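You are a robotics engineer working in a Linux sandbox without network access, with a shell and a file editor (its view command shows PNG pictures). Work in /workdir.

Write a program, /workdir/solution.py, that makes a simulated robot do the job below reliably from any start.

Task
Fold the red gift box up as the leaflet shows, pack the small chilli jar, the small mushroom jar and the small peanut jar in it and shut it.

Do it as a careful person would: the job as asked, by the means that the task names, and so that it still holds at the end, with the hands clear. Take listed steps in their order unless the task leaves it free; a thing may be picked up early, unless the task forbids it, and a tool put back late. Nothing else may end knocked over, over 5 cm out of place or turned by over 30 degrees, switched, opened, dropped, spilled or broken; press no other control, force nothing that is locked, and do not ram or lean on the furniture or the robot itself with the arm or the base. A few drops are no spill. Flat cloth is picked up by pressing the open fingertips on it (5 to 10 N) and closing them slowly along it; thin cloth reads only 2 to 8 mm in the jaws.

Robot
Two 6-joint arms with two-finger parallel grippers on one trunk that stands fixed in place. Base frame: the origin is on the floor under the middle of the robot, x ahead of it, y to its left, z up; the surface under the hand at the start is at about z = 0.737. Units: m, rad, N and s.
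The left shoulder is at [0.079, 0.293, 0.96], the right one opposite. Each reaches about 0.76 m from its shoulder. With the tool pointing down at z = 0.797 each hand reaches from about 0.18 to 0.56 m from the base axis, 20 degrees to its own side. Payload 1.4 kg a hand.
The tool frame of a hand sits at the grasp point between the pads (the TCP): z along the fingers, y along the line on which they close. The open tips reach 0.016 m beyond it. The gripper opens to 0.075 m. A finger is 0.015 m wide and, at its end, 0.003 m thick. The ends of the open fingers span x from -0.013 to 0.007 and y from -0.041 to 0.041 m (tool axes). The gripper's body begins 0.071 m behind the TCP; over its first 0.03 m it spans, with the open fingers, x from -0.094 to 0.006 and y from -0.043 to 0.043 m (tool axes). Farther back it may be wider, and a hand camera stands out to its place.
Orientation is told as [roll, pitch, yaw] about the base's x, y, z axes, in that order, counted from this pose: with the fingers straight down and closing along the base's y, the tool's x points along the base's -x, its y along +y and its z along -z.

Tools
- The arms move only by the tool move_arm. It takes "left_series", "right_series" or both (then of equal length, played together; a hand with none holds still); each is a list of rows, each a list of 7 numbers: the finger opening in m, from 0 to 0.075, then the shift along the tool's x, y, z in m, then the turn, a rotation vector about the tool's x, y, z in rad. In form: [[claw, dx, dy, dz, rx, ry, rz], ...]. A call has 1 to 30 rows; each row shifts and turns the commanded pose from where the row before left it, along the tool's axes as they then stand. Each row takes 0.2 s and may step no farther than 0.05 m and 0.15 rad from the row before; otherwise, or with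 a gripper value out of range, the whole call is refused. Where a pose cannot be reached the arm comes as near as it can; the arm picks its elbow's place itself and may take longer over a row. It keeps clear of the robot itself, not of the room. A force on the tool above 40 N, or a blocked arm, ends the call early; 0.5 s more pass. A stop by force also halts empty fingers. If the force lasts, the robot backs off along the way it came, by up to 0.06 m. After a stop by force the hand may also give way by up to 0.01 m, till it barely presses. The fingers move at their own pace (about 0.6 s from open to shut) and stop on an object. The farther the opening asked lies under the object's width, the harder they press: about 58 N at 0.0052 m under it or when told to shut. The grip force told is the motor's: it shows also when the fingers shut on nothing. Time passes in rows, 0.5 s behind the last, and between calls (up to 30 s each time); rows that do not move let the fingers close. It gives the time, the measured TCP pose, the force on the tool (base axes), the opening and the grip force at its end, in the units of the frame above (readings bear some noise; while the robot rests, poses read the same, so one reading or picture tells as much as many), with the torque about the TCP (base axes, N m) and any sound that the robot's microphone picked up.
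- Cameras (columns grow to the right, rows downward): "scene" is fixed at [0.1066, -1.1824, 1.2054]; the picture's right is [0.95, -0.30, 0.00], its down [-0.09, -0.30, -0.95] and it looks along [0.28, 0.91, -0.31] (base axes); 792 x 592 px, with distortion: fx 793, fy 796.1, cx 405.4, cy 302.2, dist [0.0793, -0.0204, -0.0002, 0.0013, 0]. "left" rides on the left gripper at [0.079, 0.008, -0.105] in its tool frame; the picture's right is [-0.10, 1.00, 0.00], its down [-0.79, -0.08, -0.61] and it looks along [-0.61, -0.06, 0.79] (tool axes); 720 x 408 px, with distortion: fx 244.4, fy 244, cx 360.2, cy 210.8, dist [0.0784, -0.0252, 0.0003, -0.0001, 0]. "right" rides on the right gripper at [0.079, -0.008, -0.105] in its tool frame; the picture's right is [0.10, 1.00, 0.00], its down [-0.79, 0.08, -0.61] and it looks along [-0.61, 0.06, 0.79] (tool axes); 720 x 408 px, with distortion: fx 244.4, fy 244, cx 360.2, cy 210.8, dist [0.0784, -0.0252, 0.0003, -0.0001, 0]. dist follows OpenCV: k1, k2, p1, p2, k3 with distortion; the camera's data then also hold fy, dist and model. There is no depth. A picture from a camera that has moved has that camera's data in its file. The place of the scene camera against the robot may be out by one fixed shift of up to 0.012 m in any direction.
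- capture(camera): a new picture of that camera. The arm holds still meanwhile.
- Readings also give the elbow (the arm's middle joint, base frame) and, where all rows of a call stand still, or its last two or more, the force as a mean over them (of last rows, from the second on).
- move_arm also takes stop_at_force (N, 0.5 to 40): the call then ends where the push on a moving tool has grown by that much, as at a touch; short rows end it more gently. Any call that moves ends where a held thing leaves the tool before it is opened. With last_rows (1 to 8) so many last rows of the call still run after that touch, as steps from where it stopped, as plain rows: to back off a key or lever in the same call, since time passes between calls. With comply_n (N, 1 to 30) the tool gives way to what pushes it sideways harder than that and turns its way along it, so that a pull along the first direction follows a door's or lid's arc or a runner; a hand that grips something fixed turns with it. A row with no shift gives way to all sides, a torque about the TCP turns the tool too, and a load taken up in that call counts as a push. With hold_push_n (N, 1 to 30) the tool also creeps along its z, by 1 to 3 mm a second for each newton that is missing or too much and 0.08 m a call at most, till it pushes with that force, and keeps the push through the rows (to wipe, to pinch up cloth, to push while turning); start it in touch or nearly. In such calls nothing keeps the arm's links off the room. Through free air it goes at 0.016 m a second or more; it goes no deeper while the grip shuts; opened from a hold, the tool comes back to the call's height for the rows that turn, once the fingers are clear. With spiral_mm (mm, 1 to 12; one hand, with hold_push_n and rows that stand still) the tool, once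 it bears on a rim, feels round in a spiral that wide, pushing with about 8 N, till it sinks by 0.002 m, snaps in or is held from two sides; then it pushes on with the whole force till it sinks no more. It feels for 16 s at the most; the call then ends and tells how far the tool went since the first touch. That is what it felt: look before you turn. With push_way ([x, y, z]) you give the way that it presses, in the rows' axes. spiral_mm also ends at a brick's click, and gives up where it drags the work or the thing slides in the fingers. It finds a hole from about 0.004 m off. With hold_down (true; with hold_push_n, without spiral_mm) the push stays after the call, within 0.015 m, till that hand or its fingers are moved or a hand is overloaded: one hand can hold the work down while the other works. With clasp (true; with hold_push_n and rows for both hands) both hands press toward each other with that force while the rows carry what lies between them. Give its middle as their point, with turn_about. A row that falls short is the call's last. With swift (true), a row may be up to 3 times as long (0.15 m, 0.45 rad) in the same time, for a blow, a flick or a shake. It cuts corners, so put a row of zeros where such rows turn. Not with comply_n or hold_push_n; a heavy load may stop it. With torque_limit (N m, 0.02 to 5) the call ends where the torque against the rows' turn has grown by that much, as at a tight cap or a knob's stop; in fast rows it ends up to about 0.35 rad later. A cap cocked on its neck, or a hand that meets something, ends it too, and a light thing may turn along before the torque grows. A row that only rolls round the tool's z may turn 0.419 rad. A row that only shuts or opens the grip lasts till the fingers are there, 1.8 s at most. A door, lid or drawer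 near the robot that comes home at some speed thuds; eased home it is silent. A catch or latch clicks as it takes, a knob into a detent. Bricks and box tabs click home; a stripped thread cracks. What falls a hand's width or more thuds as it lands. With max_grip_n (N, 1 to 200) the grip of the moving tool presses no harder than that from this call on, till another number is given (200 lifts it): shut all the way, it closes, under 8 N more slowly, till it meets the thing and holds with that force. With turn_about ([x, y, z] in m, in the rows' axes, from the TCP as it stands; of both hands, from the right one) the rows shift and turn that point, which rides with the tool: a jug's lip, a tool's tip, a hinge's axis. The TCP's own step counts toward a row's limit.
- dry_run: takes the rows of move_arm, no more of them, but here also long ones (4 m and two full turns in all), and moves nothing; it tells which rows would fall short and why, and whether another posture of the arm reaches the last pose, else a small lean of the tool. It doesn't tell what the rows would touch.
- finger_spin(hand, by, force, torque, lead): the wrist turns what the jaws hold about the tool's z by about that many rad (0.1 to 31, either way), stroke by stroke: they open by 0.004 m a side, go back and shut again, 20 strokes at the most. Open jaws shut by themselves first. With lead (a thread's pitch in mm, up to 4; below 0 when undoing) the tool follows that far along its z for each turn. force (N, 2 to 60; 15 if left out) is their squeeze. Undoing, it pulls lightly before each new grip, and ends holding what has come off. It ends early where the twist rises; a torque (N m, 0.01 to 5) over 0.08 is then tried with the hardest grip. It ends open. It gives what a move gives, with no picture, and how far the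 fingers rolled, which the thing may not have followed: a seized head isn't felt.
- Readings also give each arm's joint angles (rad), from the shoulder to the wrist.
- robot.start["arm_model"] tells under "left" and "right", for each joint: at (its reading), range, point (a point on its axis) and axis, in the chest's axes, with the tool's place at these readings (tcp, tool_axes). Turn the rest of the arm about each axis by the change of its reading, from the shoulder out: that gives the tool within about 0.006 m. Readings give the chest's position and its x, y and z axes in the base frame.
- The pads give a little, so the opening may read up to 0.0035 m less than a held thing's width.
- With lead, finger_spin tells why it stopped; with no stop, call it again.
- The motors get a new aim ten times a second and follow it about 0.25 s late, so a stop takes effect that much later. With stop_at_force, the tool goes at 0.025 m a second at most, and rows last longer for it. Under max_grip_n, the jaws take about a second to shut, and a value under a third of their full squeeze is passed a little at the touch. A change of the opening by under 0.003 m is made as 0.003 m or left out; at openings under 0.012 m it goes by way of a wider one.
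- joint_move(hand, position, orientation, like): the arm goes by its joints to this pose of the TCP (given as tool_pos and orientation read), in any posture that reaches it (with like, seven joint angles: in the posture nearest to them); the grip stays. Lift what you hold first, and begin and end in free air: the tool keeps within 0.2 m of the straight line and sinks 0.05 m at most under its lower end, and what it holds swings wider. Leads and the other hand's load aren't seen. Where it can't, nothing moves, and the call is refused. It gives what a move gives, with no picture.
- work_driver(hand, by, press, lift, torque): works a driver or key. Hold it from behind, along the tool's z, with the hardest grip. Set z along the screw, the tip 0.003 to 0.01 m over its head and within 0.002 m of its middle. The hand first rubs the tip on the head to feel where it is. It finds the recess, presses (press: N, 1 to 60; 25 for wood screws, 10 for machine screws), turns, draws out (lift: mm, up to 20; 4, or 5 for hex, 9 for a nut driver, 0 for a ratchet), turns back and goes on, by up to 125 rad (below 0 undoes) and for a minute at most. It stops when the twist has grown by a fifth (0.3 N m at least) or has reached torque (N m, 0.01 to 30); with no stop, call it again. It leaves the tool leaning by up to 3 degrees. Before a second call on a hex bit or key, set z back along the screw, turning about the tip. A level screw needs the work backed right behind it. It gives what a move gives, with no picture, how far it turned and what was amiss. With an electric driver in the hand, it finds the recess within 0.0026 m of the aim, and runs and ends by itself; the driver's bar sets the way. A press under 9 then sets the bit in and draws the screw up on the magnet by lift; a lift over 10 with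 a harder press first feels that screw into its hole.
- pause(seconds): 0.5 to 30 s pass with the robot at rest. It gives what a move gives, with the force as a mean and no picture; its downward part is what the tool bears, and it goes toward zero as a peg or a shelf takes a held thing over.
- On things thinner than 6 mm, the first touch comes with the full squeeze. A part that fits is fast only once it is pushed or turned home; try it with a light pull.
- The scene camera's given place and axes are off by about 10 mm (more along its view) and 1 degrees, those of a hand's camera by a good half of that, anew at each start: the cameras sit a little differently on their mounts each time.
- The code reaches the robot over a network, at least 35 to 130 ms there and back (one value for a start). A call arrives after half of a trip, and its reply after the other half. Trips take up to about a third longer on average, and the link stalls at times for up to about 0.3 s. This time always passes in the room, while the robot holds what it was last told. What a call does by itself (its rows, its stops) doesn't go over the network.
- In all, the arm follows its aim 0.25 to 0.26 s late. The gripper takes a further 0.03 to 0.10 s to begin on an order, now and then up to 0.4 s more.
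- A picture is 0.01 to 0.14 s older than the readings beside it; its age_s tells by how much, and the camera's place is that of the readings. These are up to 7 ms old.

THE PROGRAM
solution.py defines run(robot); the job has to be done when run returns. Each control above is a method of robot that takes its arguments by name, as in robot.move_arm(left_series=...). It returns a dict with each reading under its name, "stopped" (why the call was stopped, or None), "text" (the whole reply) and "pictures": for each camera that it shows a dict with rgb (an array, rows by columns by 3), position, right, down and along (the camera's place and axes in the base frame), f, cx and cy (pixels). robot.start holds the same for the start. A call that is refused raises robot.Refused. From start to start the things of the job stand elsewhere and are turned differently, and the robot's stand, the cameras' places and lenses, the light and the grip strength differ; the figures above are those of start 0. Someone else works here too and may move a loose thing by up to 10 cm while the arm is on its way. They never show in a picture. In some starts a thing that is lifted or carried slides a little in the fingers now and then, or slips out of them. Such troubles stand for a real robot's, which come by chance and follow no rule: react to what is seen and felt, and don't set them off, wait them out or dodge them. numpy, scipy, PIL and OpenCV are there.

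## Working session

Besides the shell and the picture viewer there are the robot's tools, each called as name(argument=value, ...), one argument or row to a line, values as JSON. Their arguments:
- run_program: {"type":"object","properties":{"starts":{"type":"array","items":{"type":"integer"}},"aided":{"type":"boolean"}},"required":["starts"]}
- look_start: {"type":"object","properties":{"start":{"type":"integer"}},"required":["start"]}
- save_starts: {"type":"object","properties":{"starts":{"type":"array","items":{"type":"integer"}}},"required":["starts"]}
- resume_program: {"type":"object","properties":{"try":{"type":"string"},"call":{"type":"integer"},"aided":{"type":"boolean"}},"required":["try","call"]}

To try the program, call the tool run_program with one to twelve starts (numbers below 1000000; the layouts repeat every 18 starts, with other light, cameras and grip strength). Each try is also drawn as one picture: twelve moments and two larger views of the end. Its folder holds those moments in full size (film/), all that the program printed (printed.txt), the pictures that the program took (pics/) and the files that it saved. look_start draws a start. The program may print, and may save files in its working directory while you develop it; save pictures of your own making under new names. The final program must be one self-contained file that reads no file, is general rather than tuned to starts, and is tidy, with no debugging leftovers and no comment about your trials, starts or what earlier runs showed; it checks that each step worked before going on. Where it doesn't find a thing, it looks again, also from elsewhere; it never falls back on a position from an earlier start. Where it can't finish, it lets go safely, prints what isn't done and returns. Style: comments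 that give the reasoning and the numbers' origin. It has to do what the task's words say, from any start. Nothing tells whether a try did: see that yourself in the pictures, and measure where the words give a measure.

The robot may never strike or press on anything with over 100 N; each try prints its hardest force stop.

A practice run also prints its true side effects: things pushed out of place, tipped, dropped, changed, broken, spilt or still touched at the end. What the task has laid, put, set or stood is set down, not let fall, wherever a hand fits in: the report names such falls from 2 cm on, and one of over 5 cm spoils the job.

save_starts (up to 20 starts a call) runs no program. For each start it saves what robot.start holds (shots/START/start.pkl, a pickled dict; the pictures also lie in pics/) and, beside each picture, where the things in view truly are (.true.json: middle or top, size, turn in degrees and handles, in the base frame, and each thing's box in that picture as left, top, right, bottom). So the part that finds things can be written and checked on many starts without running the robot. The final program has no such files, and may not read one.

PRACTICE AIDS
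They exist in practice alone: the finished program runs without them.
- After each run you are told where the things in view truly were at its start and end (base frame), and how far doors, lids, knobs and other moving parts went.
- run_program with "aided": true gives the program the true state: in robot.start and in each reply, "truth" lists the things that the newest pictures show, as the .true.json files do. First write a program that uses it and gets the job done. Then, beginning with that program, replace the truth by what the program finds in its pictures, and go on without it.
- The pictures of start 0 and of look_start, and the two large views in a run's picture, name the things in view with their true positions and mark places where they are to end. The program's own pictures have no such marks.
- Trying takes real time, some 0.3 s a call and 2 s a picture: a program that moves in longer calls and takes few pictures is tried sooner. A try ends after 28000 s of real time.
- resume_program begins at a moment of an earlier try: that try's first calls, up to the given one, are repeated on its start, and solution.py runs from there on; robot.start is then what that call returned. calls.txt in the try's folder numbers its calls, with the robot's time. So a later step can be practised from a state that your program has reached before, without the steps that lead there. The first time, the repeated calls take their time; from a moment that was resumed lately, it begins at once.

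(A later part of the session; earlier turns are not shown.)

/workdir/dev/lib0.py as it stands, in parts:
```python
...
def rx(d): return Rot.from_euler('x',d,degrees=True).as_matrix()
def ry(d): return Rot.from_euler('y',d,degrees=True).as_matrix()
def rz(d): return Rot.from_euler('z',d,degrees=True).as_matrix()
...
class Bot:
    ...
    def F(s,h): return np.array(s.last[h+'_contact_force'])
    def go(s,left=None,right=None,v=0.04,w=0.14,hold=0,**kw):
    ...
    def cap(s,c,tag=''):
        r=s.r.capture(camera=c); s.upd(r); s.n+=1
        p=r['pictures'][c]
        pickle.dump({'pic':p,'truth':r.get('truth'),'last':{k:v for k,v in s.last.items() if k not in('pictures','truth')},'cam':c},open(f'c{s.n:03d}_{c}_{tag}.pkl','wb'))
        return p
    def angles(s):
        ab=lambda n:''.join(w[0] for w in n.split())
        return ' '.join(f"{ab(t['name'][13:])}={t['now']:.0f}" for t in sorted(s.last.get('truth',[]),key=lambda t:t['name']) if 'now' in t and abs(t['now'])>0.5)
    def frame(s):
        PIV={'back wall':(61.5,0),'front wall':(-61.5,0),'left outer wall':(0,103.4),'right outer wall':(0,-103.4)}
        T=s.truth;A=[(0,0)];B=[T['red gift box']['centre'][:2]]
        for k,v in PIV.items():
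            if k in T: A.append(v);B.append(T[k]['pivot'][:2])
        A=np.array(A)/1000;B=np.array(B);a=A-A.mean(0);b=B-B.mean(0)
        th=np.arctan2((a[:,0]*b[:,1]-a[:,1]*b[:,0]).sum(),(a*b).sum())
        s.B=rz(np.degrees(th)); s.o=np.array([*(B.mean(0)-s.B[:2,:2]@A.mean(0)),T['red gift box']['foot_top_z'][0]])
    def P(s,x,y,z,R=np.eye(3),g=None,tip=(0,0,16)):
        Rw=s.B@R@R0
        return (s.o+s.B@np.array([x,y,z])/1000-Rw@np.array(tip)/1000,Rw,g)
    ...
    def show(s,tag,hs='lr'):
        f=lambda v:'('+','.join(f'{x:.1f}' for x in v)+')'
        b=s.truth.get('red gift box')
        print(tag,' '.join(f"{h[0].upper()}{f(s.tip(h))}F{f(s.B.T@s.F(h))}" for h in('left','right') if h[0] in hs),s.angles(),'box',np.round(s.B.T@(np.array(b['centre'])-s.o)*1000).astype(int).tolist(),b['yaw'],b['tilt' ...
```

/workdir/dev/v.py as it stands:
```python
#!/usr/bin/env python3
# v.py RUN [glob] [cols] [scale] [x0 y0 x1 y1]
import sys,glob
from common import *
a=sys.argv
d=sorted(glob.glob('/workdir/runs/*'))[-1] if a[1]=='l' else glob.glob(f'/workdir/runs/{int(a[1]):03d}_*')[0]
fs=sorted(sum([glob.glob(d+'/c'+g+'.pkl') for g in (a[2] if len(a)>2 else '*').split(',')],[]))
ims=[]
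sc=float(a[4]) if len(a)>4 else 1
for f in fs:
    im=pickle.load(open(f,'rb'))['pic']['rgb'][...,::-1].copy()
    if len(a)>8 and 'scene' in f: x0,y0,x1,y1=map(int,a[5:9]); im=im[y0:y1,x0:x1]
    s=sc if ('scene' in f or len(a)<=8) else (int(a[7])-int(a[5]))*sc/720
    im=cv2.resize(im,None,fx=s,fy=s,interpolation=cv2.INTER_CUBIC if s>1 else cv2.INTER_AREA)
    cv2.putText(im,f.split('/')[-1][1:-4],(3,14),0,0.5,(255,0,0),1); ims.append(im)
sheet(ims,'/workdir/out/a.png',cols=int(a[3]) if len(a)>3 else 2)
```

View /workdir/out/a.png

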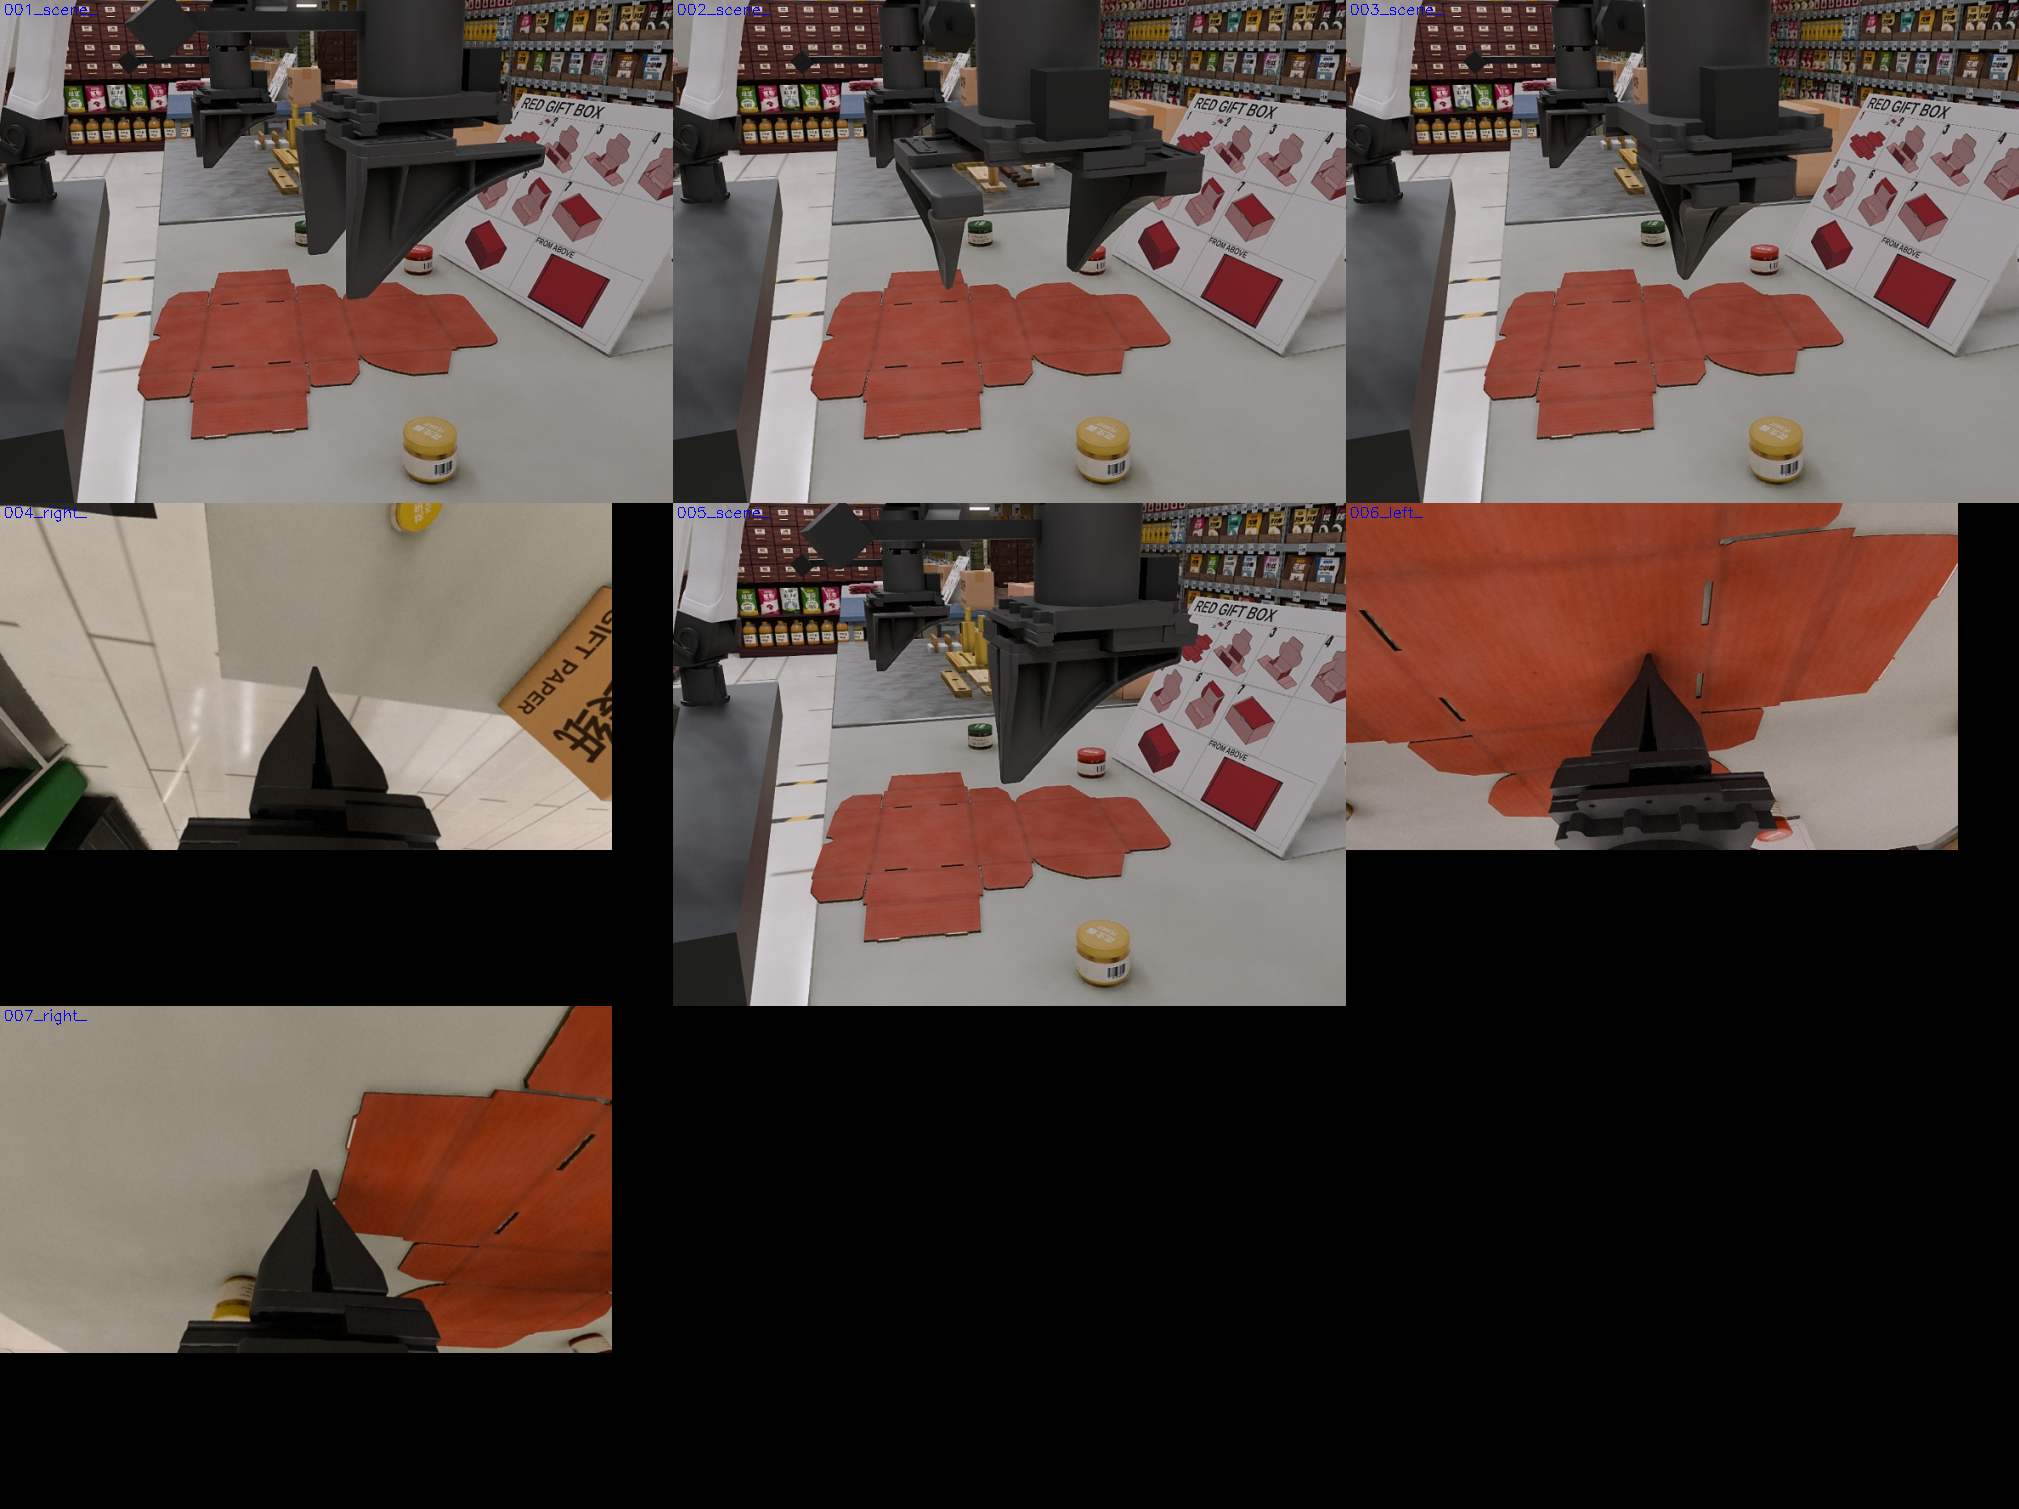

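```bash
cd /workdir && cat > solution.py <<'E'
import sys; sys.path.insert(0,'/workdir/dev')
from lib0 import *
def run(robot):
    b=Bot(robot); b.frame()
    RL=rx(-20); RR=ry(-15)@rz(90)
    b.go(left=b.P(30,90,40,RL,g=0),right=b.P(-140,-70,40,RR,g=0)); 
    b.go(left=b.P(30,90,-15,RL),right=b.P(-140,-70,-4,RR),v=0.01); b.show('down')
    for x in [-132,-129,-126,-123]:
        b.go(right=b.P(x,-70,-4,RR),v=0.005); b.show(x,'r')
    b.cap('right')
    for a in [3,8,15,30,45]:
        r=61; b.go(right=b.P(-61.5-r*np.cos(np.radians(a)),-70,r*np.sin(np.radians(a))-2,RR),v=0.005); b.show(a,'r')
    b.cap('scene')
    for x in [-90,-66,-45,-30]:
        b.go(right=b.P(x,-70,40,RR),v=0.01); b.show(x,'r')
        b.go(right=b.P(-130,-70,25,RR),v=0.02); b.show('back','')
        b.go(right=b.P(-130,-70,25,RR),hold=10); b.show('wait','')
    b.cap('scene')
E
```

```text
(no output)
```

run_program(
  starts=[12],
  aided=true,
)

```text
start 12: the program ran to its end; ended at 40 s after 26 calls; force stops 0; side effects: giftbox is still touched; picture: runs/004_start12/film.png
truly, at the start (base frame, m): red gift box middle [0.41, 0.004, 0.737], turned -94.0 degrees; small chilli jar middle [0.498, 0.3, 0.755], turned -107.0 degrees; red gift box inside top [0.413, 0.003, 0.738], turned -94.0 degrees; small mushroom jar middle [0.661, 0.23, 0.755], turned -100.0 degrees; small peanut jar middle [0.446, -0.357, 0.755], turned 10.0 degrees; red gift box right front ear middle [0.309, -0.118, 0.737], turned to -0.0 degrees (shut 90.0, open 0.0); red gift box left front ear middle [0.325, 0.137, 0.737], turned to -0.0 degrees (shut 90.0, open 0.0); red gift box front wall middle [0.316, 0.01, 0.737], turned to 0.0 degrees (shut 90.0, open 0.0); red gift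 box right outer wall middle [0.401, -0.132, 0.737], turned to 0.0 degrees (shut 90.0, open 0.0); red gift box left outer wall middle [0.418, 0.139, 0.737], turned to 0.0 degrees (shut 90.0, open 0.0); red gift box left wall top middle [0.421, 0.175, 0.737], turned to 0.0 degrees (shut 90.0, open 0.0); red gift box right wall top middle [0.399, -0.168, 0.737], turned to 0.0 degrees (shut 90.0, open 0.0); red gift box left inner wall middle [0.423, 0.21, 0.737], turned to 0.0 degrees (shut 90.0, open 0.0); red gift box right inner wall middle [0.396, -0.203, 0.737], turned to 0.0 degrees (shut 90.0, open 0.0); red gift box right back ear middle [0.494, -0.129, 0.737], turned to 0.0 degrees (shut 90.0, open 0.0); red gift box left back ear middle [0.51, 0.125, 0.737], turned to 0.0 degrees (shut 90.0, open 0.0)
truly, at the end (base frame, m): red gift box middle [0.415, 0.0, 0.737], turned -91.0 degrees; small chilli jar middle [0.498, 0.3, 0.755], turned -107.0 degrees; red gift box inside top [0.419, 0.0, 0.738], turned -91.0 degrees; small mushroom jar middle [0.661, 0.23, 0.755], turned -100.0 degrees; small peanut jar middle [0.446, -0.357, 0.755], turned 10.0 degrees; red gift box left outer wall middle [0.417, 0.136, 0.737], turned to 0.0 degrees (shut 90.0, open 0.0); red gift box left back ear middle [0.51, 0.126, 0.737], turned to 0.0 degrees (shut 90.0, open 0.0); red gift box right front ear middle [0.321, -0.126, 0.737], turned to -0.0 degrees (shut 90.0, open 0.0); red gift box left wall top middle [0.418, 0.172, 0.737], turned to -0.0 degrees (shut 90.0, open 0.0); red gift box front wall middle [0.322, 0.002, 0.737], turned to 0.0 degrees (shut 90.0, open 0.0); red gift box left inner wall middle [0.418, 0.207, 0.737], turned to -0.0 degrees (shut 90.0,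 open 0.0); red gift box back wall middle [0.509, -0.001, 0.737], turned to 0.0 degrees (shut 90.0, open 0.0); red gift box left front ear middle [0.325, 0.129, 0.737], turned to 0.0 degrees (shut 90.0, open 0.0); red gift box right outer wall middle [0.413, -0.136, 0.737], turned to -0.0 degrees (shut 90.0, open 0.0); red gift box left lid wing middle [0.604, 0.114, 0.737], turned to 0.0 degrees (shut 90.0, open 0.0); red gift box right wall top middle [0.413, -0.172, 0.737], turned to 0.0 degrees (shut 90.0, open 0.0)
truly, parts that move: red gift box right front ear turns from 90 (shut) to 0 (open) degrees: -0 at the start, -0 to -0 on the way, -0 at the end; red gift box left front ear turns from 90 (shut) to 0 (open) degrees: -0 at the start, -0 to -0 on the way, 0 at the end; red gift box front wall turns from 90 (shut) to 0 (open) degrees: 0 at the start, 0 to 0 on the way, 0 at the end; red gift box right outer wall turns from 90 (shut) to 0 (open) degrees: 0 at the start, 0 to 0 on the way, -0 at the end; red gift box left outer wall turns from 90 (shut) to 0 (open) degrees: 0 at the start, 0 to 0 on the way, 0 at the end; red gift box left wall top turns from 90 (shut) to 0 (open) degrees: 0 at the start, 0 to 0 on the way, -0 at the end; red gift box right wall top turns from 90 (shut) to 0 (open) degrees: 0 at the start, 0 to 0 on the way, 0 at the end; red gift box left inner wall turns from 90 (shut) to 0 (open) degrees: 0 at the start, 0 to 0 on the way, -0 at the end
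down L(31.7,88.8,4.0)F(-3.8,1.0,5.5) R(-140.4,-69.4,3.2)F(-1.7,-0.1,7.5)  box [0, 0, 2] -94.0 0
-132 R(-138.7,-70.6,3.1)F(-3.3,-0.5,6.0)  box [0, 0, 2] -94.0 0
-129 R(-138.4,-70.8,3.1)F(-3.7,-0.0,7.0)  box [0, 0, 2] -94.0 0
-126 R(-138.1,-71.1,3.1)F(-5.3,1.0,7.3)  box [0, 0, 2] -94.0 0
-123 R(-137.9,-71.3,3.1)F(-5.7,0.3,7.9)  box [0, 0, 2] -94.0 0
3 R(-128.6,-70.5,3.6)F(-3.9,-0.8,5.2)  box [5, -3, 2] -91.0 0
8 R(-128.2,-69.8,4.7)F(1.3,1.0,-0.3)  box [6, -3, 2] -91.0 0
15 R(-124.6,-69.6,11.5)F(0.9,1.2,-0.6)  box [6, -4, 2] -91.0 0
30 R(-117.6,-69.8,25.8)F(0.2,0.6,-0.6)  box [6, -4, 2] -91.0 0
45 R(-107.5,-69.2,39.2)F(0.1,1.4,-0.2)  box [6, -4, 2] -91.0 0
-90 R(-90.9,-68.5,41.3)F(-2.2,-2.9,1.4)  box [6, -4, 2] -91.0 0
back   box [6, -4, 2] -91.0 0
wait   box [6, -4, 2] -91.0 0
-66 R(-65.9,-69.3,41.2)F(-1.4,-1.5,1.1)  box [6, -4, 2] -91.0 0
back   box [6, -4, 2] -91.0 0
wait   box [6, -4, 2] -91.0 0
-45 R(-44.8,-69.0,42.6)F(0.5,1.4,0.3)  box [6, -4, 2] -91.0 0
back   box [6, -4, 2] -91.0 0
wait   box [6, -4, 2] -91.0 0
-30 R(-29.5,-69.3,41.2)F(-0.2,-1.1,0.6)  box [6, -4, 2] -91.0 0
back   box [6, -4, 2] -91.0 0
wait   box [6, -4, 2] -91.0 0
```

```bash
cd /workdir && cat > solution.py <<'E'
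import sys; sys.path.insert(0,'/workdir/dev')
from lib0 import *
def run(robot):
    b=Bot(robot); b.frame()
    b.go(left=b.P(0,60,40,g=0),right=b.P(0,-255,40,g=0)); 
    b.go(left=b.P(0,60,-25),v=0.01)
    V={'closed0':(np.eye(3),0,(-3,3,16)),
       'open10':(rx(10),0.075,(-3,-37.5,16)),
       'open30':(rx(30),0.075,(-3,-37.5,16)),
       'open50':(rx(50),0.075,(-3,-37.5,16)),
       'xedge':(rz(90),0,(-13,0,16)),
       'xedge40':(rx(35)@rz(90),0,(-13,0,16))}
    for n,(R,g,tip) in V.items():
        b.frame(); P=lambda y,z:b.P(0,y,z,R,g,tip)
        b.go(right=P(-248,30))
        b.go(right=P(-248,-5),v=0.01,hold=1); b.show(n,'r')
        z=b.tip('right',tip)[2]; print('  z',z)
        b.go(right=[P(-248,z-0.5),P(-230,z-0.5)],v=0.004); print('  ',b.tip('right',tip).round(1),b.F('right'),b.angles())
        b.go(right=[P(-225,z-0.5)],v=0.004); print('  ',b.tip('right',tip).round(1),b.F('right'),b.angles())
        if n in('open30','open50'): b.cap('right',n)
        b.go(right=P(-228,z+15),v=0.003); print('  ',b.tip('right',tip).round(1),b.F('right'),b.angles())
        b.go(right=[P(-260,z+15),P(-260,40)]); b.show('  after','')
E
```

```text
(no output)
```

run_program(
  starts=[12],
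  aided=true,
)

```text
start 12: the program ran to its end; ended at 59 s after 40 calls; force stops 0; side effects: giftbox is still touched; picture: runs/005_start12/film.png
truly, at the start (base frame, m): red gift box middle [0.41, 0.004, 0.737], turned -94.0 degrees; small chilli jar middle [0.498, 0.3, 0.755], turned -107.0 degrees; red gift box inside top [0.413, 0.003, 0.738], turned -94.0 degrees; small mushroom jar middle [0.661, 0.23, 0.755], turned -100.0 degrees; small peanut jar middle [0.446, -0.357, 0.755], turned 10.0 degrees; red gift box right front ear middle [0.309, -0.118, 0.737], turned to -0.0 degrees (shut 90.0, open 0.0); red gift box left front ear middle [0.325, 0.137, 0.737], turned to -0.0 degrees (shut 90.0, open 0.0); red gift box front wall middle [0.316, 0.01, 0.737], turned to 0.0 degrees (shut 90.0, open 0.0); red gift box right outer wall middle [0.401, -0.132, 0.737], turned to 0.0 degrees (shut 90.0, open 0.0); red gift box left outer wall middle [0.418, 0.139, 0.737], turned to 0.0 degrees (shut 90.0, open 0.0); red gift box left wall top middle [0.421, 0.175, 0.737], turned to 0.0 degrees (shut 90.0, open 0.0); red gift box right wall top middle [0.399, -0.168, 0.737], turned to 0.0 degrees (shut 90.0, open 0.0); red gift box left inner wall middle [0.423, 0.21, 0.737], turned to 0.0 degrees (shut 90.0, open 0.0); red gift box right inner wall middle [0.396, -0.203, 0.737], turned to 0.0 degrees (shut 90.0, open 0.0); red gift box right back ear middle [0.494, -0.129, 0.737], turned to 0.0 degrees (shut 90.0, open 0.0); red gift box left back ear middle [0.51, 0.125, 0.737], turned to 0.0 degrees (shut 90.0, open 0.0)
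truly, at the end (base frame, m): red gift box middle [0.41, 0.004, 0.737], turned -94.0 degrees; small chilli jar middle [0.498, 0.3, 0.755], turned -107.0 degrees; red gift box inside top [0.414, 0.003, 0.738], turned -94.0 degrees; small mushroom jar middle [0.661, 0.23, 0.755], turned -100.0 degrees; small peanut jar middle [0.446, -0.357, 0.755], turned 10.0 degrees; red gift box left outer wall middle [0.418, 0.139, 0.737], turned to 0.0 degrees (shut 90.0, open 0.0); red gift box right inner wall middle [0.396, -0.203, 0.738], turned to 1.0 degrees (shut 90.0, open 0.0); red gift box left wall top middle [0.421, 0.175, 0.737], turned to -0.0 degrees (shut 90.0, open 0.0); red gift box left back ear middle [0.51, 0.125, 0.737], turned to 0.0 degrees (shut 90.0, open 0.0); red gift box right wall top middle [0.399, -0.168, 0.737], turned to 0.9 degrees (shut 90.0, open 0.0); red gift box back wall middle [0.504, -0.002, 0.737], turned to 0.0 degrees (shut 90.0, open 0.0); red gift box left front ear middle [0.325, 0.137, 0.737], turned to 0.0 degrees (shut 90.0, open 0.0); red gift box front wall middle [0.316, 0.01, 0.737], turned to 0.0 degrees (shut 90.0, open 0.0); red gift box left inner wall middle [0.423, 0.21, 0.737], turned to -0.0 degrees (shut 90.0, open 0.0); red gift box right outer wall middle [0.401, -0.132, 0.737], turned to -0.0 degrees (shut 90.0, open 0.0); red gift box right back ear middle [0.494, -0.13, 0.737], turned to -0.0 degrees (shut 90.0, open 0.0)
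truly, parts that move: red gift box right front ear turns from 90 (shut) to 0 (open) degrees: -0 at the start, -0 to -0 on the way, 0 at the end; red gift box left front ear turns from 90 (shut) to 0 (open) degrees: -0 at the start, -0 to -0 on the way, 0 at the end; red gift box front wall turns from 90 (shut) to 0 (open) degrees: 0 at the start, 0 to 0 on the way, 0 at the end; red gift box right outer wall turns from 90 (shut) to 0 (open) degrees: 0 at the start, 0 to 5.9 on the way, -0 at the end; red gift box left outer wall turns from 90 (shut) to 0 (open) degrees: 0 at the start, 0 to 0 on the way, 0 at the end; red gift box left wall top turns from 90 (shut) to 0 (open) degrees: 0 at the start, 0 to 0 on the way, -0 at the end; red gift box right wall top turns from 90 (shut) to 0 (open) degrees: 0 at the start, 0 to 2.7 on the way, 0.9 at the end; red gift box left inner wall turns from 90 (shut) to 0 (open) degrees: 0 at the start, 0 to 0 on the way, -0 at the end
closed0 R(-0.4,-250.7,-0.7)F(1.8,-0.6,4.3)  box [0, 0, 2] -94.0 0
  z -0.6783201231810309
   [   0.3 -232.4    0.3] [-2.2 -0.5  1.2] 
   [   0.3 -231.6   -0. ] [-0.2 -1.8  1.7] 
   [   0.7 -231.3   11.5] [ 1.4  0.7 -0.7] row=1
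  after  row=1 box [0, 0, 2] -94.0 0
open10 R(-2.2,-211.3,6.4)F(-0.3,-0.2,5.7) row=1 box [0, 0, 2] -94.0 0
  z -0.06940128682175749
   [ 2.000e-01 -2.321e+02  4.000e-01] [-0.9 -0.8  1. ] row=1
   [   0.7 -231.4    1. ] [-0.5 -2.4  0.2] row=1
   [   0.3 -233.4   12.4] [ 1.7  0.  -1.5] riw=1 row=4 rwt=2
  after  riw=1 rwt=1 box [0, 0, 2] -94.0 0
open30 R(-1.6,-214.9,20.2)F(-1.1,-1.3,5.4) riw=1 rwt=1 box [0, 0, 2] -94.0 0
  z 1.5545644734028528
   [   2.  -234.9    2.6] [ 0.6 -2.9  3.7] riw=1 rwt=1
   [   1.9 -234.2    2.2] [ 0.7 -4.4  4.2] riw=1 rwt=1
   [   1.2 -234.2   13.1] [ 2.8 -1.  -1.9] riw=1 row=4 rwt=2
  after  riw=1 rwt=1 box [0, 0, 2] -94.0 0
open50 R(-2.5,-223.1,30.0)F(-0.7,-1.7,4.8) riw=1 rwt=1 box [0, 0, 2] -94.0 0
  z 1.2702481217662374
   [   2.1 -234.     2.5] [ 0.3 -1.6  1.2] riw=1 row=2 rwt=1
   [   1.9 -229.4    2.5] [-1.  -2.   3.6] riw=1 row=3 rwt=1
   [   0.9 -230.1   13.8] [ 0.5 -1.8 -1.7] riw=2 row=6 rwt=3
  after  riw=1 rwt=1 box [0, 0, 2] -94.0 0
xedge R(1.5,-259.7,0.9)F(-0.4,0.6,4.7) riw=1 rwt=1 box [0, 0, 2] -94.0 0
  z 1.018038398655885
   [   0.5 -229.3    1.6] [-0.9 -0.1  0.3] riw=1 rwt=1
   [   0.4 -228.7    1.7] [-0.5  0.3 -0.4] riw=1 rwt=1
   [   0.5 -228.8   14.3] [ 0.6 -0.3 -0.6] riw=1 rwt=1
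  after  riw=1 rwt=1 box [0, 0, 2] -94.0 0
xedge40 R(1.3,-257.1,4.2)F(-3.8,-2.3,10.1) riw=1 rwt=1 box [0, 0, 2] -94.0 0
  z 11.790752778971124
   [   3.1 -238.1   13.2] [-0.8 -4.6  5.6] riw=1 rwt=1
   [   3.4 -233.7   12.9] [ 0.8 -2.8  2.8] riw=1 rwt=1
   [  -1.1 -229.3   22.4] [-0.4 -0.2 -0.7] riw=1 rwt=1
  after  riw=1 rwt=1 box [0, 0, 2] -94.0 0
```

```bash
cd /workdir
cat > solution.py <<'E'
import sys; sys.path.insert(0,'/workdir/dev')
from lib0 import *
def run(robot):
    b=Bot(robot); b.frame()
    RL=rx(-20); R=ry(-35)@rz(90); tip=(-3,37.5,16); g=0.075
    P=lambda x,z,R=R:b.P(x,-30,z,R,g,tip)
    b.go(left=b.P(45,60,40,RL,g=0),right=P(-138,30)); 
    b.go(left=b.P(45,60,-30,RL),right=P(-138,-5),v=0.01,hold=1); b.show('down')
    z=b.tip('right',tip)[2]
    b.go(right=[P(-138,z-0.5),P(-119,z-0.5)],v=0.004); print('  ',b.tip('right',tip).round(1),b.F('right'),b.angles())
    for a in [8,20,45]:
        r=58; b.go(right=P(-61.5-r*np.cos(np.radians(a)),r*np.sin(np.radians(a))+z),v=0.005); b.show(a,'')
    b.cap('scene')
    R2=ry(-20)@rz(90)
    for x in [-90,-64,-45,-30]:
        b.go(right=P(x,35,R2),v=0.01); b.show(x,'r')
        if x==-30: b.cap('scene')
        b.go(right=P(-135,20,R2),v=0.02); b.show('back','')
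        b.go(right=P(-135,20,R2),hold=15); b.show('wait','')
    b.cap('scene')
E
```

```text
(no output)
```

run_program(
  starts=[12],
  aided=true,
)

```text
start 12: the program ran to its end; ended at 42 s after 21 calls; force stops 0; side effects: giftbox is still touched; picture: runs/006_start12/film.png
truly, at the start (base frame, m): red gift box middle [0.41, 0.004, 0.737], turned -94.0 degrees; small chilli jar middle [0.498, 0.3, 0.755], turned -107.0 degrees; red gift box inside top [0.413, 0.003, 0.738], turned -94.0 degrees; small mushroom jar middle [0.661, 0.23, 0.755], turned -100.0 degrees; small peanut jar middle [0.446, -0.357, 0.755], turned 10.0 degrees; red gift box right front ear middle [0.309, -0.118, 0.737], turned to -0.0 degrees (shut 90.0, open 0.0); red gift box left front ear middle [0.325, 0.137, 0.737], turned to -0.0 degrees (shut 90.0, open 0.0); red gift box front wall middle [0.316, 0.01, 0.737], turned to 0.0 degrees (shut 90.0, open 0.0); red gift box right outer wall middle [0.401, -0.132, 0.737], turned to 0.0 degrees (shut 90.0, open 0.0); red gift box left outer wall middle [0.418, 0.139, 0.737], turned to 0.0 degrees (shut 90.0, open 0.0); red gift box left wall top middle [0.421, 0.175, 0.737], turned to 0.0 degrees (shut 90.0, open 0.0); red gift box right wall top middle [0.399, -0.168, 0.737], turned to 0.0 degrees (shut 90.0, open 0.0); red gift box left inner wall middle [0.423, 0.21, 0.737], turned to 0.0 degrees (shut 90.0, open 0.0); red gift box right inner wall middle [0.396, -0.203, 0.737], turned to 0.0 degrees (shut 90.0, open 0.0); red gift box right back ear middle [0.494, -0.129, 0.737], turned to 0.0 degrees (shut 90.0, open 0.0); red gift box left back ear middle [0.51, 0.125, 0.737], turned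 to 0.0 degrees (shut 90.0, open 0.0)
truly, at the end (base frame, m): red gift box middle [0.413, 0.002, 0.737], turned -92.0 degrees; small chilli jar middle [0.498, 0.3, 0.755], turned -107.0 degrees; red gift box inside top [0.417, 0.001, 0.738], turned -92.0 degrees; small mushroom jar middle [0.661, 0.23, 0.755], turned -100.0 degrees; small peanut jar middle [0.446, -0.357, 0.755], turned 10.0 degrees; red gift box front wall middle [0.319, 0.006, 0.737], turned to -0.0 degrees (shut 90.0, open 0.0); red gift box left back ear middle [0.511, 0.125, 0.737], turned to 0.0 degrees (shut 90.0, open 0.0); red gift box left outer wall middle [0.419, 0.137, 0.737], turned to 0.0 degrees (shut 90.0, open 0.0); red gift box back wall middle [0.507, -0.002, 0.737], turned to 0.0 degrees (shut 90.0, open 0.0); red gift box right front ear middle [0.315, -0.122, 0.737], turned to 0.0 degrees (shut 90.0, open 0.0); red gift box left wall top middle [0.42, 0.173, 0.737], turned to -0.0 degrees (shut 90.0, open 0.0); red gift box right outer wall middle [0.407, -0.134, 0.737], turned to 0.0 degrees (shut 90.0, open 0.0); red gift box left inner wall middle [0.422, 0.208, 0.737], turned to -0.0 degrees (shut 90.0, open 0.0); red gift box left lid wing middle [0.605, 0.11, 0.737], turned to 0.0 degrees (shut 90.0, open 0.0); red gift box left front ear middle [0.326, 0.133, 0.737], turned to 0.0 degrees (shut 90.0, open 0.0); red gift box lid middle [0.599, -0.006, 0.737], turned to -0.0 degrees (shut 90.0, open 0.0)
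truly, parts that move: red gift box right front ear turns from 90 (shut) to 0 (open) degrees: -0 at the start, -0 to -0 on the way, 0 at the end; red gift box left front ear turns from 90 (shut) to 0 (open) degrees: -0 at the start, -0 to -0 on the way, 0 at the end; red gift box front wall turns from 90 (shut) to 0 (open) degrees: 0 at the start, 0 to 0 on the way, -0 at the end; red gift box right outer wall turns from 90 (shut) to 0 (open) degrees: 0 at the start, 0 to 0 on the way, 0 at the end; red gift box left outer wall turns from 90 (shut) to 0 (open) degrees: 0 at the start, 0 to 0 on the way, 0 at the end; red gift box left wall top turns from 90 (shut) to 0 (open) degrees: 0 at the start, 0 to 0 on the way, -0 at the end; red gift box right wall top turns from 90 (shut) to 0 (open) degrees: 0 at the start, 0 to 0 on the way, -0 at the end; red gift box left inner wall turns from 90 (shut) to 0 (open) degrees: 0 at the start, 0 to 0 on the way, -0 at the end
down L(46.2,58.0,3.9)F(-3.1,2.5,10.7) R(-107.2,-32.6,28.2)F(-2.1,0.4,6.4)  box [0, 0, 2] -94.0 0
   [-131.8  -33.4    7.1] [-6.2 -0.7  4.1] 
8   box [4, -2, 2] -92.0 0
20   box [4, -2, 2] -92.0 0
45   box [4, -2, 2] -92.0 0
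-90 R(-54.9,-32.7,49.3)F(-2.6,-3.1,0.4)  box [4, -2, 2] -92.0 0
back   box [4, -2, 2] -92.0 0
wait   box [4, -2, 2] -92.0 0
-64 R(-27.9,-32.9,49.6)F(-0.6,-1.6,0.5)  box [4, -2, 2] -92.0 0
back   box [4, -2, 2] -92.0 0
wait   box [4, -2, 2] -92.0 0
-45 R(-9.2,-33.8,47.8)F(-0.9,-2.0,-0.2)  box [4, -2, 2] -92.0 0
back   box [4, -2, 2] -92.0 0
wait   box [4, -2, 2] -92.0 0
-30 R(5.7,-32.3,48.1)F(-0.4,-1.5,0.7)  box [4, -2, 2] -92.0 0
back   box [4, -2, 2] -92.0 0
wait   box [4, -2, 2] -92.0 0
```

```bash
cd /workdir && cat > solution.py <<'E'
import sys; sys.path.insert(0,'/workdir/dev')
from lib0 import *
def run(robot):
    b=Bot(robot); b.frame()
    RL=rx(-20); R=ry(-40)@rz(90); tip=(-3,37.5,16); g=0.075
    P=lambda x,z,R=R:b.P(x,-30,z,R,g,tip)
    pr=lambda:print('  ',b.tip('right',tip,True).round(1),b.tip('right',tip).round(1),b.F('right'),b.angles())
    b.go(left=b.P(45,60,40,RL,g=0),right=P(-148,30)); 
    b.go(left=b.P(38,64,-30,RL),right=P(-148,-5),v=0.01,hold=1); b.show('down')
    z=b.tip('right',tip)[2]; b.cap('right'); b.cap('left')
    b.go(right=[P(-148,z+5),P(-148,z)],v=0.004); pr()
    for x in [-140,-134,-128]:
        b.go(right=[P(x,z)],v=0.004); pr()
    b.cap('right'); b.cap('scene')
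    for a in [8,20,45]:
        r=58; b.go(right=P(-68-r*np.cos(np.radians(a)),r*np.sin(np.radians(a))+z),v=0.005); pr()
    b.cap('scene')
    R2=ry(-20)@rz(90)
    for x in [-90,-64,-45,-30]:
        b.go(right=P(x-6,40,R2),v=0.01); b.show(x,'r')
        if x==-30: b.cap('scene')
        b.go(right=P(-135,25,R2),v=0.02); b.show('back','')
        b.go(right=P(-135,25,R2),hold=15); b.show('wait','')
E
```

```text
(no output)
```

run_program(
  starts=[12],
  aided=true,
)

```text
start 12: the program ran to its end; ended at 45 s after 27 calls; force stops 0; side effects: giftbox is still touched; picture: runs/007_start12/film.png
truly, at the start (base frame, m): red gift box middle [0.41, 0.004, 0.737], turned -94.0 degrees; small chilli jar middle [0.498, 0.3, 0.755], turned -107.0 degrees; red gift box inside top [0.413, 0.003, 0.738], turned -94.0 degrees; small mushroom jar middle [0.661, 0.23, 0.755], turned -100.0 degrees; small peanut jar middle [0.446, -0.357, 0.755], turned 10.0 degrees; red gift box right front ear middle [0.309, -0.118, 0.737], turned to -0.0 degrees (shut 90.0, open 0.0); red gift box left front ear middle [0.325, 0.137, 0.737], turned to -0.0 degrees (shut 90.0, open 0.0); red gift box front wall middle [0.316, 0.01, 0.737], turned to 0.0 degrees (shut 90.0, open 0.0); red gift box right outer wall middle [0.401, -0.132, 0.737], turned to 0.0 degrees (shut 90.0, open 0.0); red gift box left outer wall middle [0.418, 0.139, 0.737], turned to 0.0 degrees (shut 90.0, open 0.0); red gift box left wall top middle [0.421, 0.175, 0.737], turned to 0.0 degrees (shut 90.0, open 0.0); red gift box right wall top middle [0.399, -0.168, 0.737], turned to 0.0 degrees (shut 90.0, open 0.0); red gift box left inner wall middle [0.423, 0.21, 0.737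], turned to 0.0 degrees (shut 90.0, open 0.0); red gift box right inner wall middle [0.396, -0.203, 0.737], turned to 0.0 degrees (shut 90.0, open 0.0); red gift box right back ear middle [0.494, -0.129, 0.737], turned to 0.0 degrees (shut 90.0, open 0.0); red gift box left back ear middle [0.51, 0.125, 0.737], turned to 0.0 degrees (shut 90.0, open 0.0)
truly, at the end (base frame, m): red gift box middle [0.414, 0.001, 0.737], turned -91.0 degrees; small chilli jar middle [0.498, 0.3, 0.755], turned -107.0 degrees; red gift box inside top [0.418, 0.001, 0.738], turned -91.0 degrees; small mushroom jar middle [0.661, 0.23, 0.755], turned -100.0 degrees; small peanut jar middle [0.446, -0.357, 0.755], turned 10.0 degrees; red gift box front wall middle [0.32, 0.003, 0.737], turned to 0.0 degrees (shut 90.0, open 0.0); red gift box left back ear middle [0.51, 0.126, 0.737], turned to 0.0 degrees (shut 90.0, open 0.0); red gift box left outer wall middle [0.417, 0.137, 0.737], turned to 0.0 degrees (shut 90.0, open 0.0); red gift box back wall middle [0.508, -0.002, 0.737], turned to 0.0 degrees (shut 90.0, open 0.0); red gift box right front ear middle [0.319, -0.125, 0.737], turned to 0.0 degrees (shut 90.0, open 0.0); red gift box left wall top middle [0.418, 0.172, 0.737], turned to -0.0 degrees (shut 90.0, open 0.0); red gift box left inner wall middle [0.419, 0.208, 0.737], turned to -0.0 degrees (shut 90.0, open 0.0); red gift box right outer wall middle [0.411, -0.135, 0.737], turned to -0.0 degrees (shut 90.0, open 0.0); red gift box left front ear middle [0.324, 0.13, 0.737], turned to 0.0 degrees (shut 90.0, open 0.0); red gift box left lid wing middle [0.604, 0.113, 0.737], turned to 0.0 degrees (shut 90.0, open 0.0); red gift box lid middle [0.601, -0.004,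 0.737], turned to -0.0 degrees (shut 90.0, open 0.0)
truly, parts that move: red gift box right front ear turns from 90 (shut) to 0 (open) degrees: -0 at the start, -0 to -0 on the way, 0 at the end; red gift box left front ear turns from 90 (shut) to 0 (open) degrees: -0 at the start, -0 to -0 on the way, 0 at the end; red gift box front wall turns from 90 (shut) to 0 (open) degrees: 0 at the start, 0 to 0 on the way, 0 at the end; red gift box right outer wall turns from 90 (shut) to 0 (open) degrees: 0 at the start, 0 to 0 on the way, -0 at the end; red gift box left outer wall turns from 90 (shut) to 0 (open) degrees: 0 at the start, 0 to 0 on the way, 0 at the end; red gift box left wall top turns from 90 (shut) to 0 (open) degrees: 0 at the start, 0 to 0 on the way, -0 at the end; red gift box right wall top turns from 90 (shut) to 0 (open) degrees: 0 at the start, 0 to 0 on the way, 0 at the end; red gift box left inner wall turns from 90 (shut) to 0 (open) degrees: 0 at the start, 0 to 0 on the way, -0 at the end
down L(42.6,60.1,3.9)F(-1.3,1.7,9.6) R(-118.9,-33.0,29.7)F(-5.0,-1.9,9.4)  box [0, 0, 2] -94.0 0
   [-148.   -30.     5.2] [-147.   -29.     7.1] [-0.4 -0.1  0.9] 
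   [-140.   -30.     5.2] [-139.5  -30.6    7. ] [-0.8 -0.2 -0.5] 
   [-134.   -30.     5.2] [-137.   -30.3    6.3] [-1.5 -0.7  0.4] 
   [-128.   -30.     5.2] [-131.2  -31.2    6.1] [-1.1 -2.8  1.4] 
   [-125.4  -30.    13.2] [-130.5  -34.6    8.4] [ 0.5  1.  -1.7] 
   [-122.5  -30.    25. ] [-125.   -30.8   21.4] [-0.1  1.  -1.6] 
   [-109.   -30.    46.2] [-109.8  -32.5   43.8] [-1.1 -0.4 -0.3] 
-90 R(-60.3,-33.0,54.7)F(-1.2,-0.6,0.1)  box [5, -3, 2] -91.0 0
back   box [5, -3, 2] -91.0 0
wait   box [5, -3, 2] -91.0 0
-64 R(-34.0,-32.8,54.2)F(-0.9,-1.6,-0.3)  box [5, -3, 2] -91.0 0
back   box [5, -3, 2] -91.0 0
wait   box [5, -3, 2] -91.0 0
-45 R(-16.4,-32.9,53.7)F(-1.3,-2.1,0.0)  box [5, -3, 2] -91.0 0
back   box [5, -3, 2] -91.0 0
wait   box [5, -3, 2] -91.0 0
-30 R(-0.2,-33.3,54.4)F(-1.0,-2.2,0.2)  box [5, -3, 2] -91.0 0
back   box [5, -3, 2] -91.0 0
wait   box [5, -3, 2] -91.0 0
```

```bash
cd /workdir && python3 dev/v.py l '*' 3 1.4 60 130 500 430
```

```text
(no output)
```

View /workdir/out/a.png

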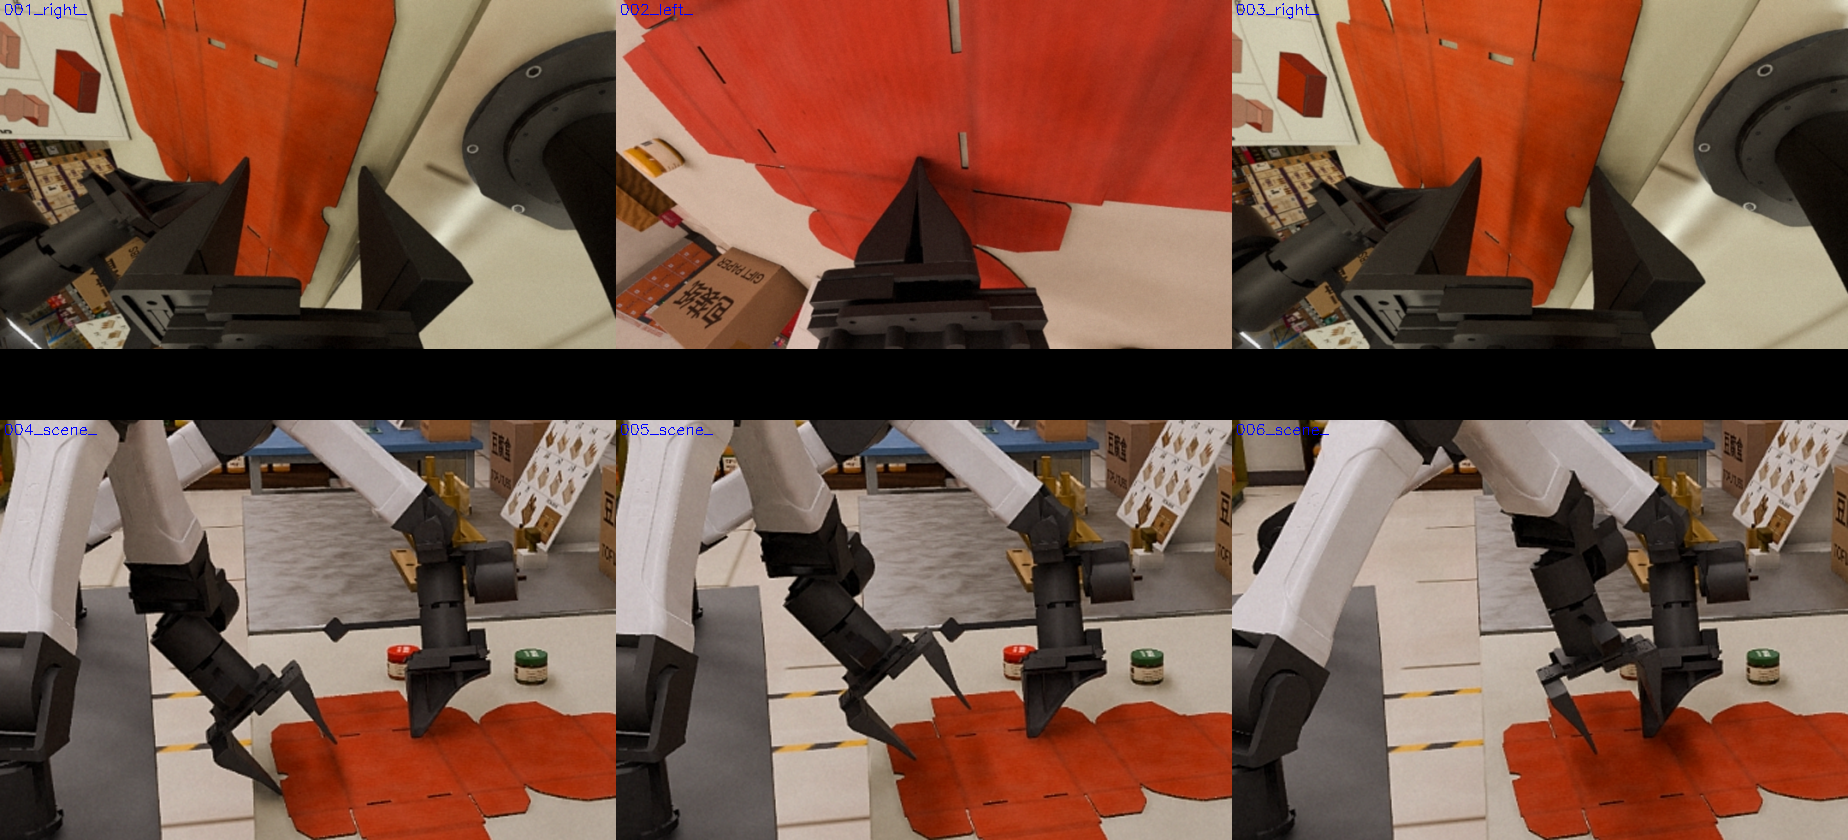

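```bash
cd /workdir && python3 - <<'E'
s=open('solution.py').read()
s=s.replace("RL=rx(-20)","RL=ry(15)").replace("b.P(45,60,40,RL,g=0)","b.P(100,0,40,RL,g=0.075)").replace("b.P(38,64,-30,RL)","b.P(93,5,-30,RL)").replace("; b.cap('right'); b.cap('left')","").replace("b.cap('right'); b.cap('scene')","").replace("[-140,-134,-128]","[-140,-134,-128,-124]").replace("-68-r","-66-r")
s=s.replace("b.P(x,-30,z","b.P(x,-35,z")
open('solution.py','w').write(s)
E
```

```text
(no output)
```

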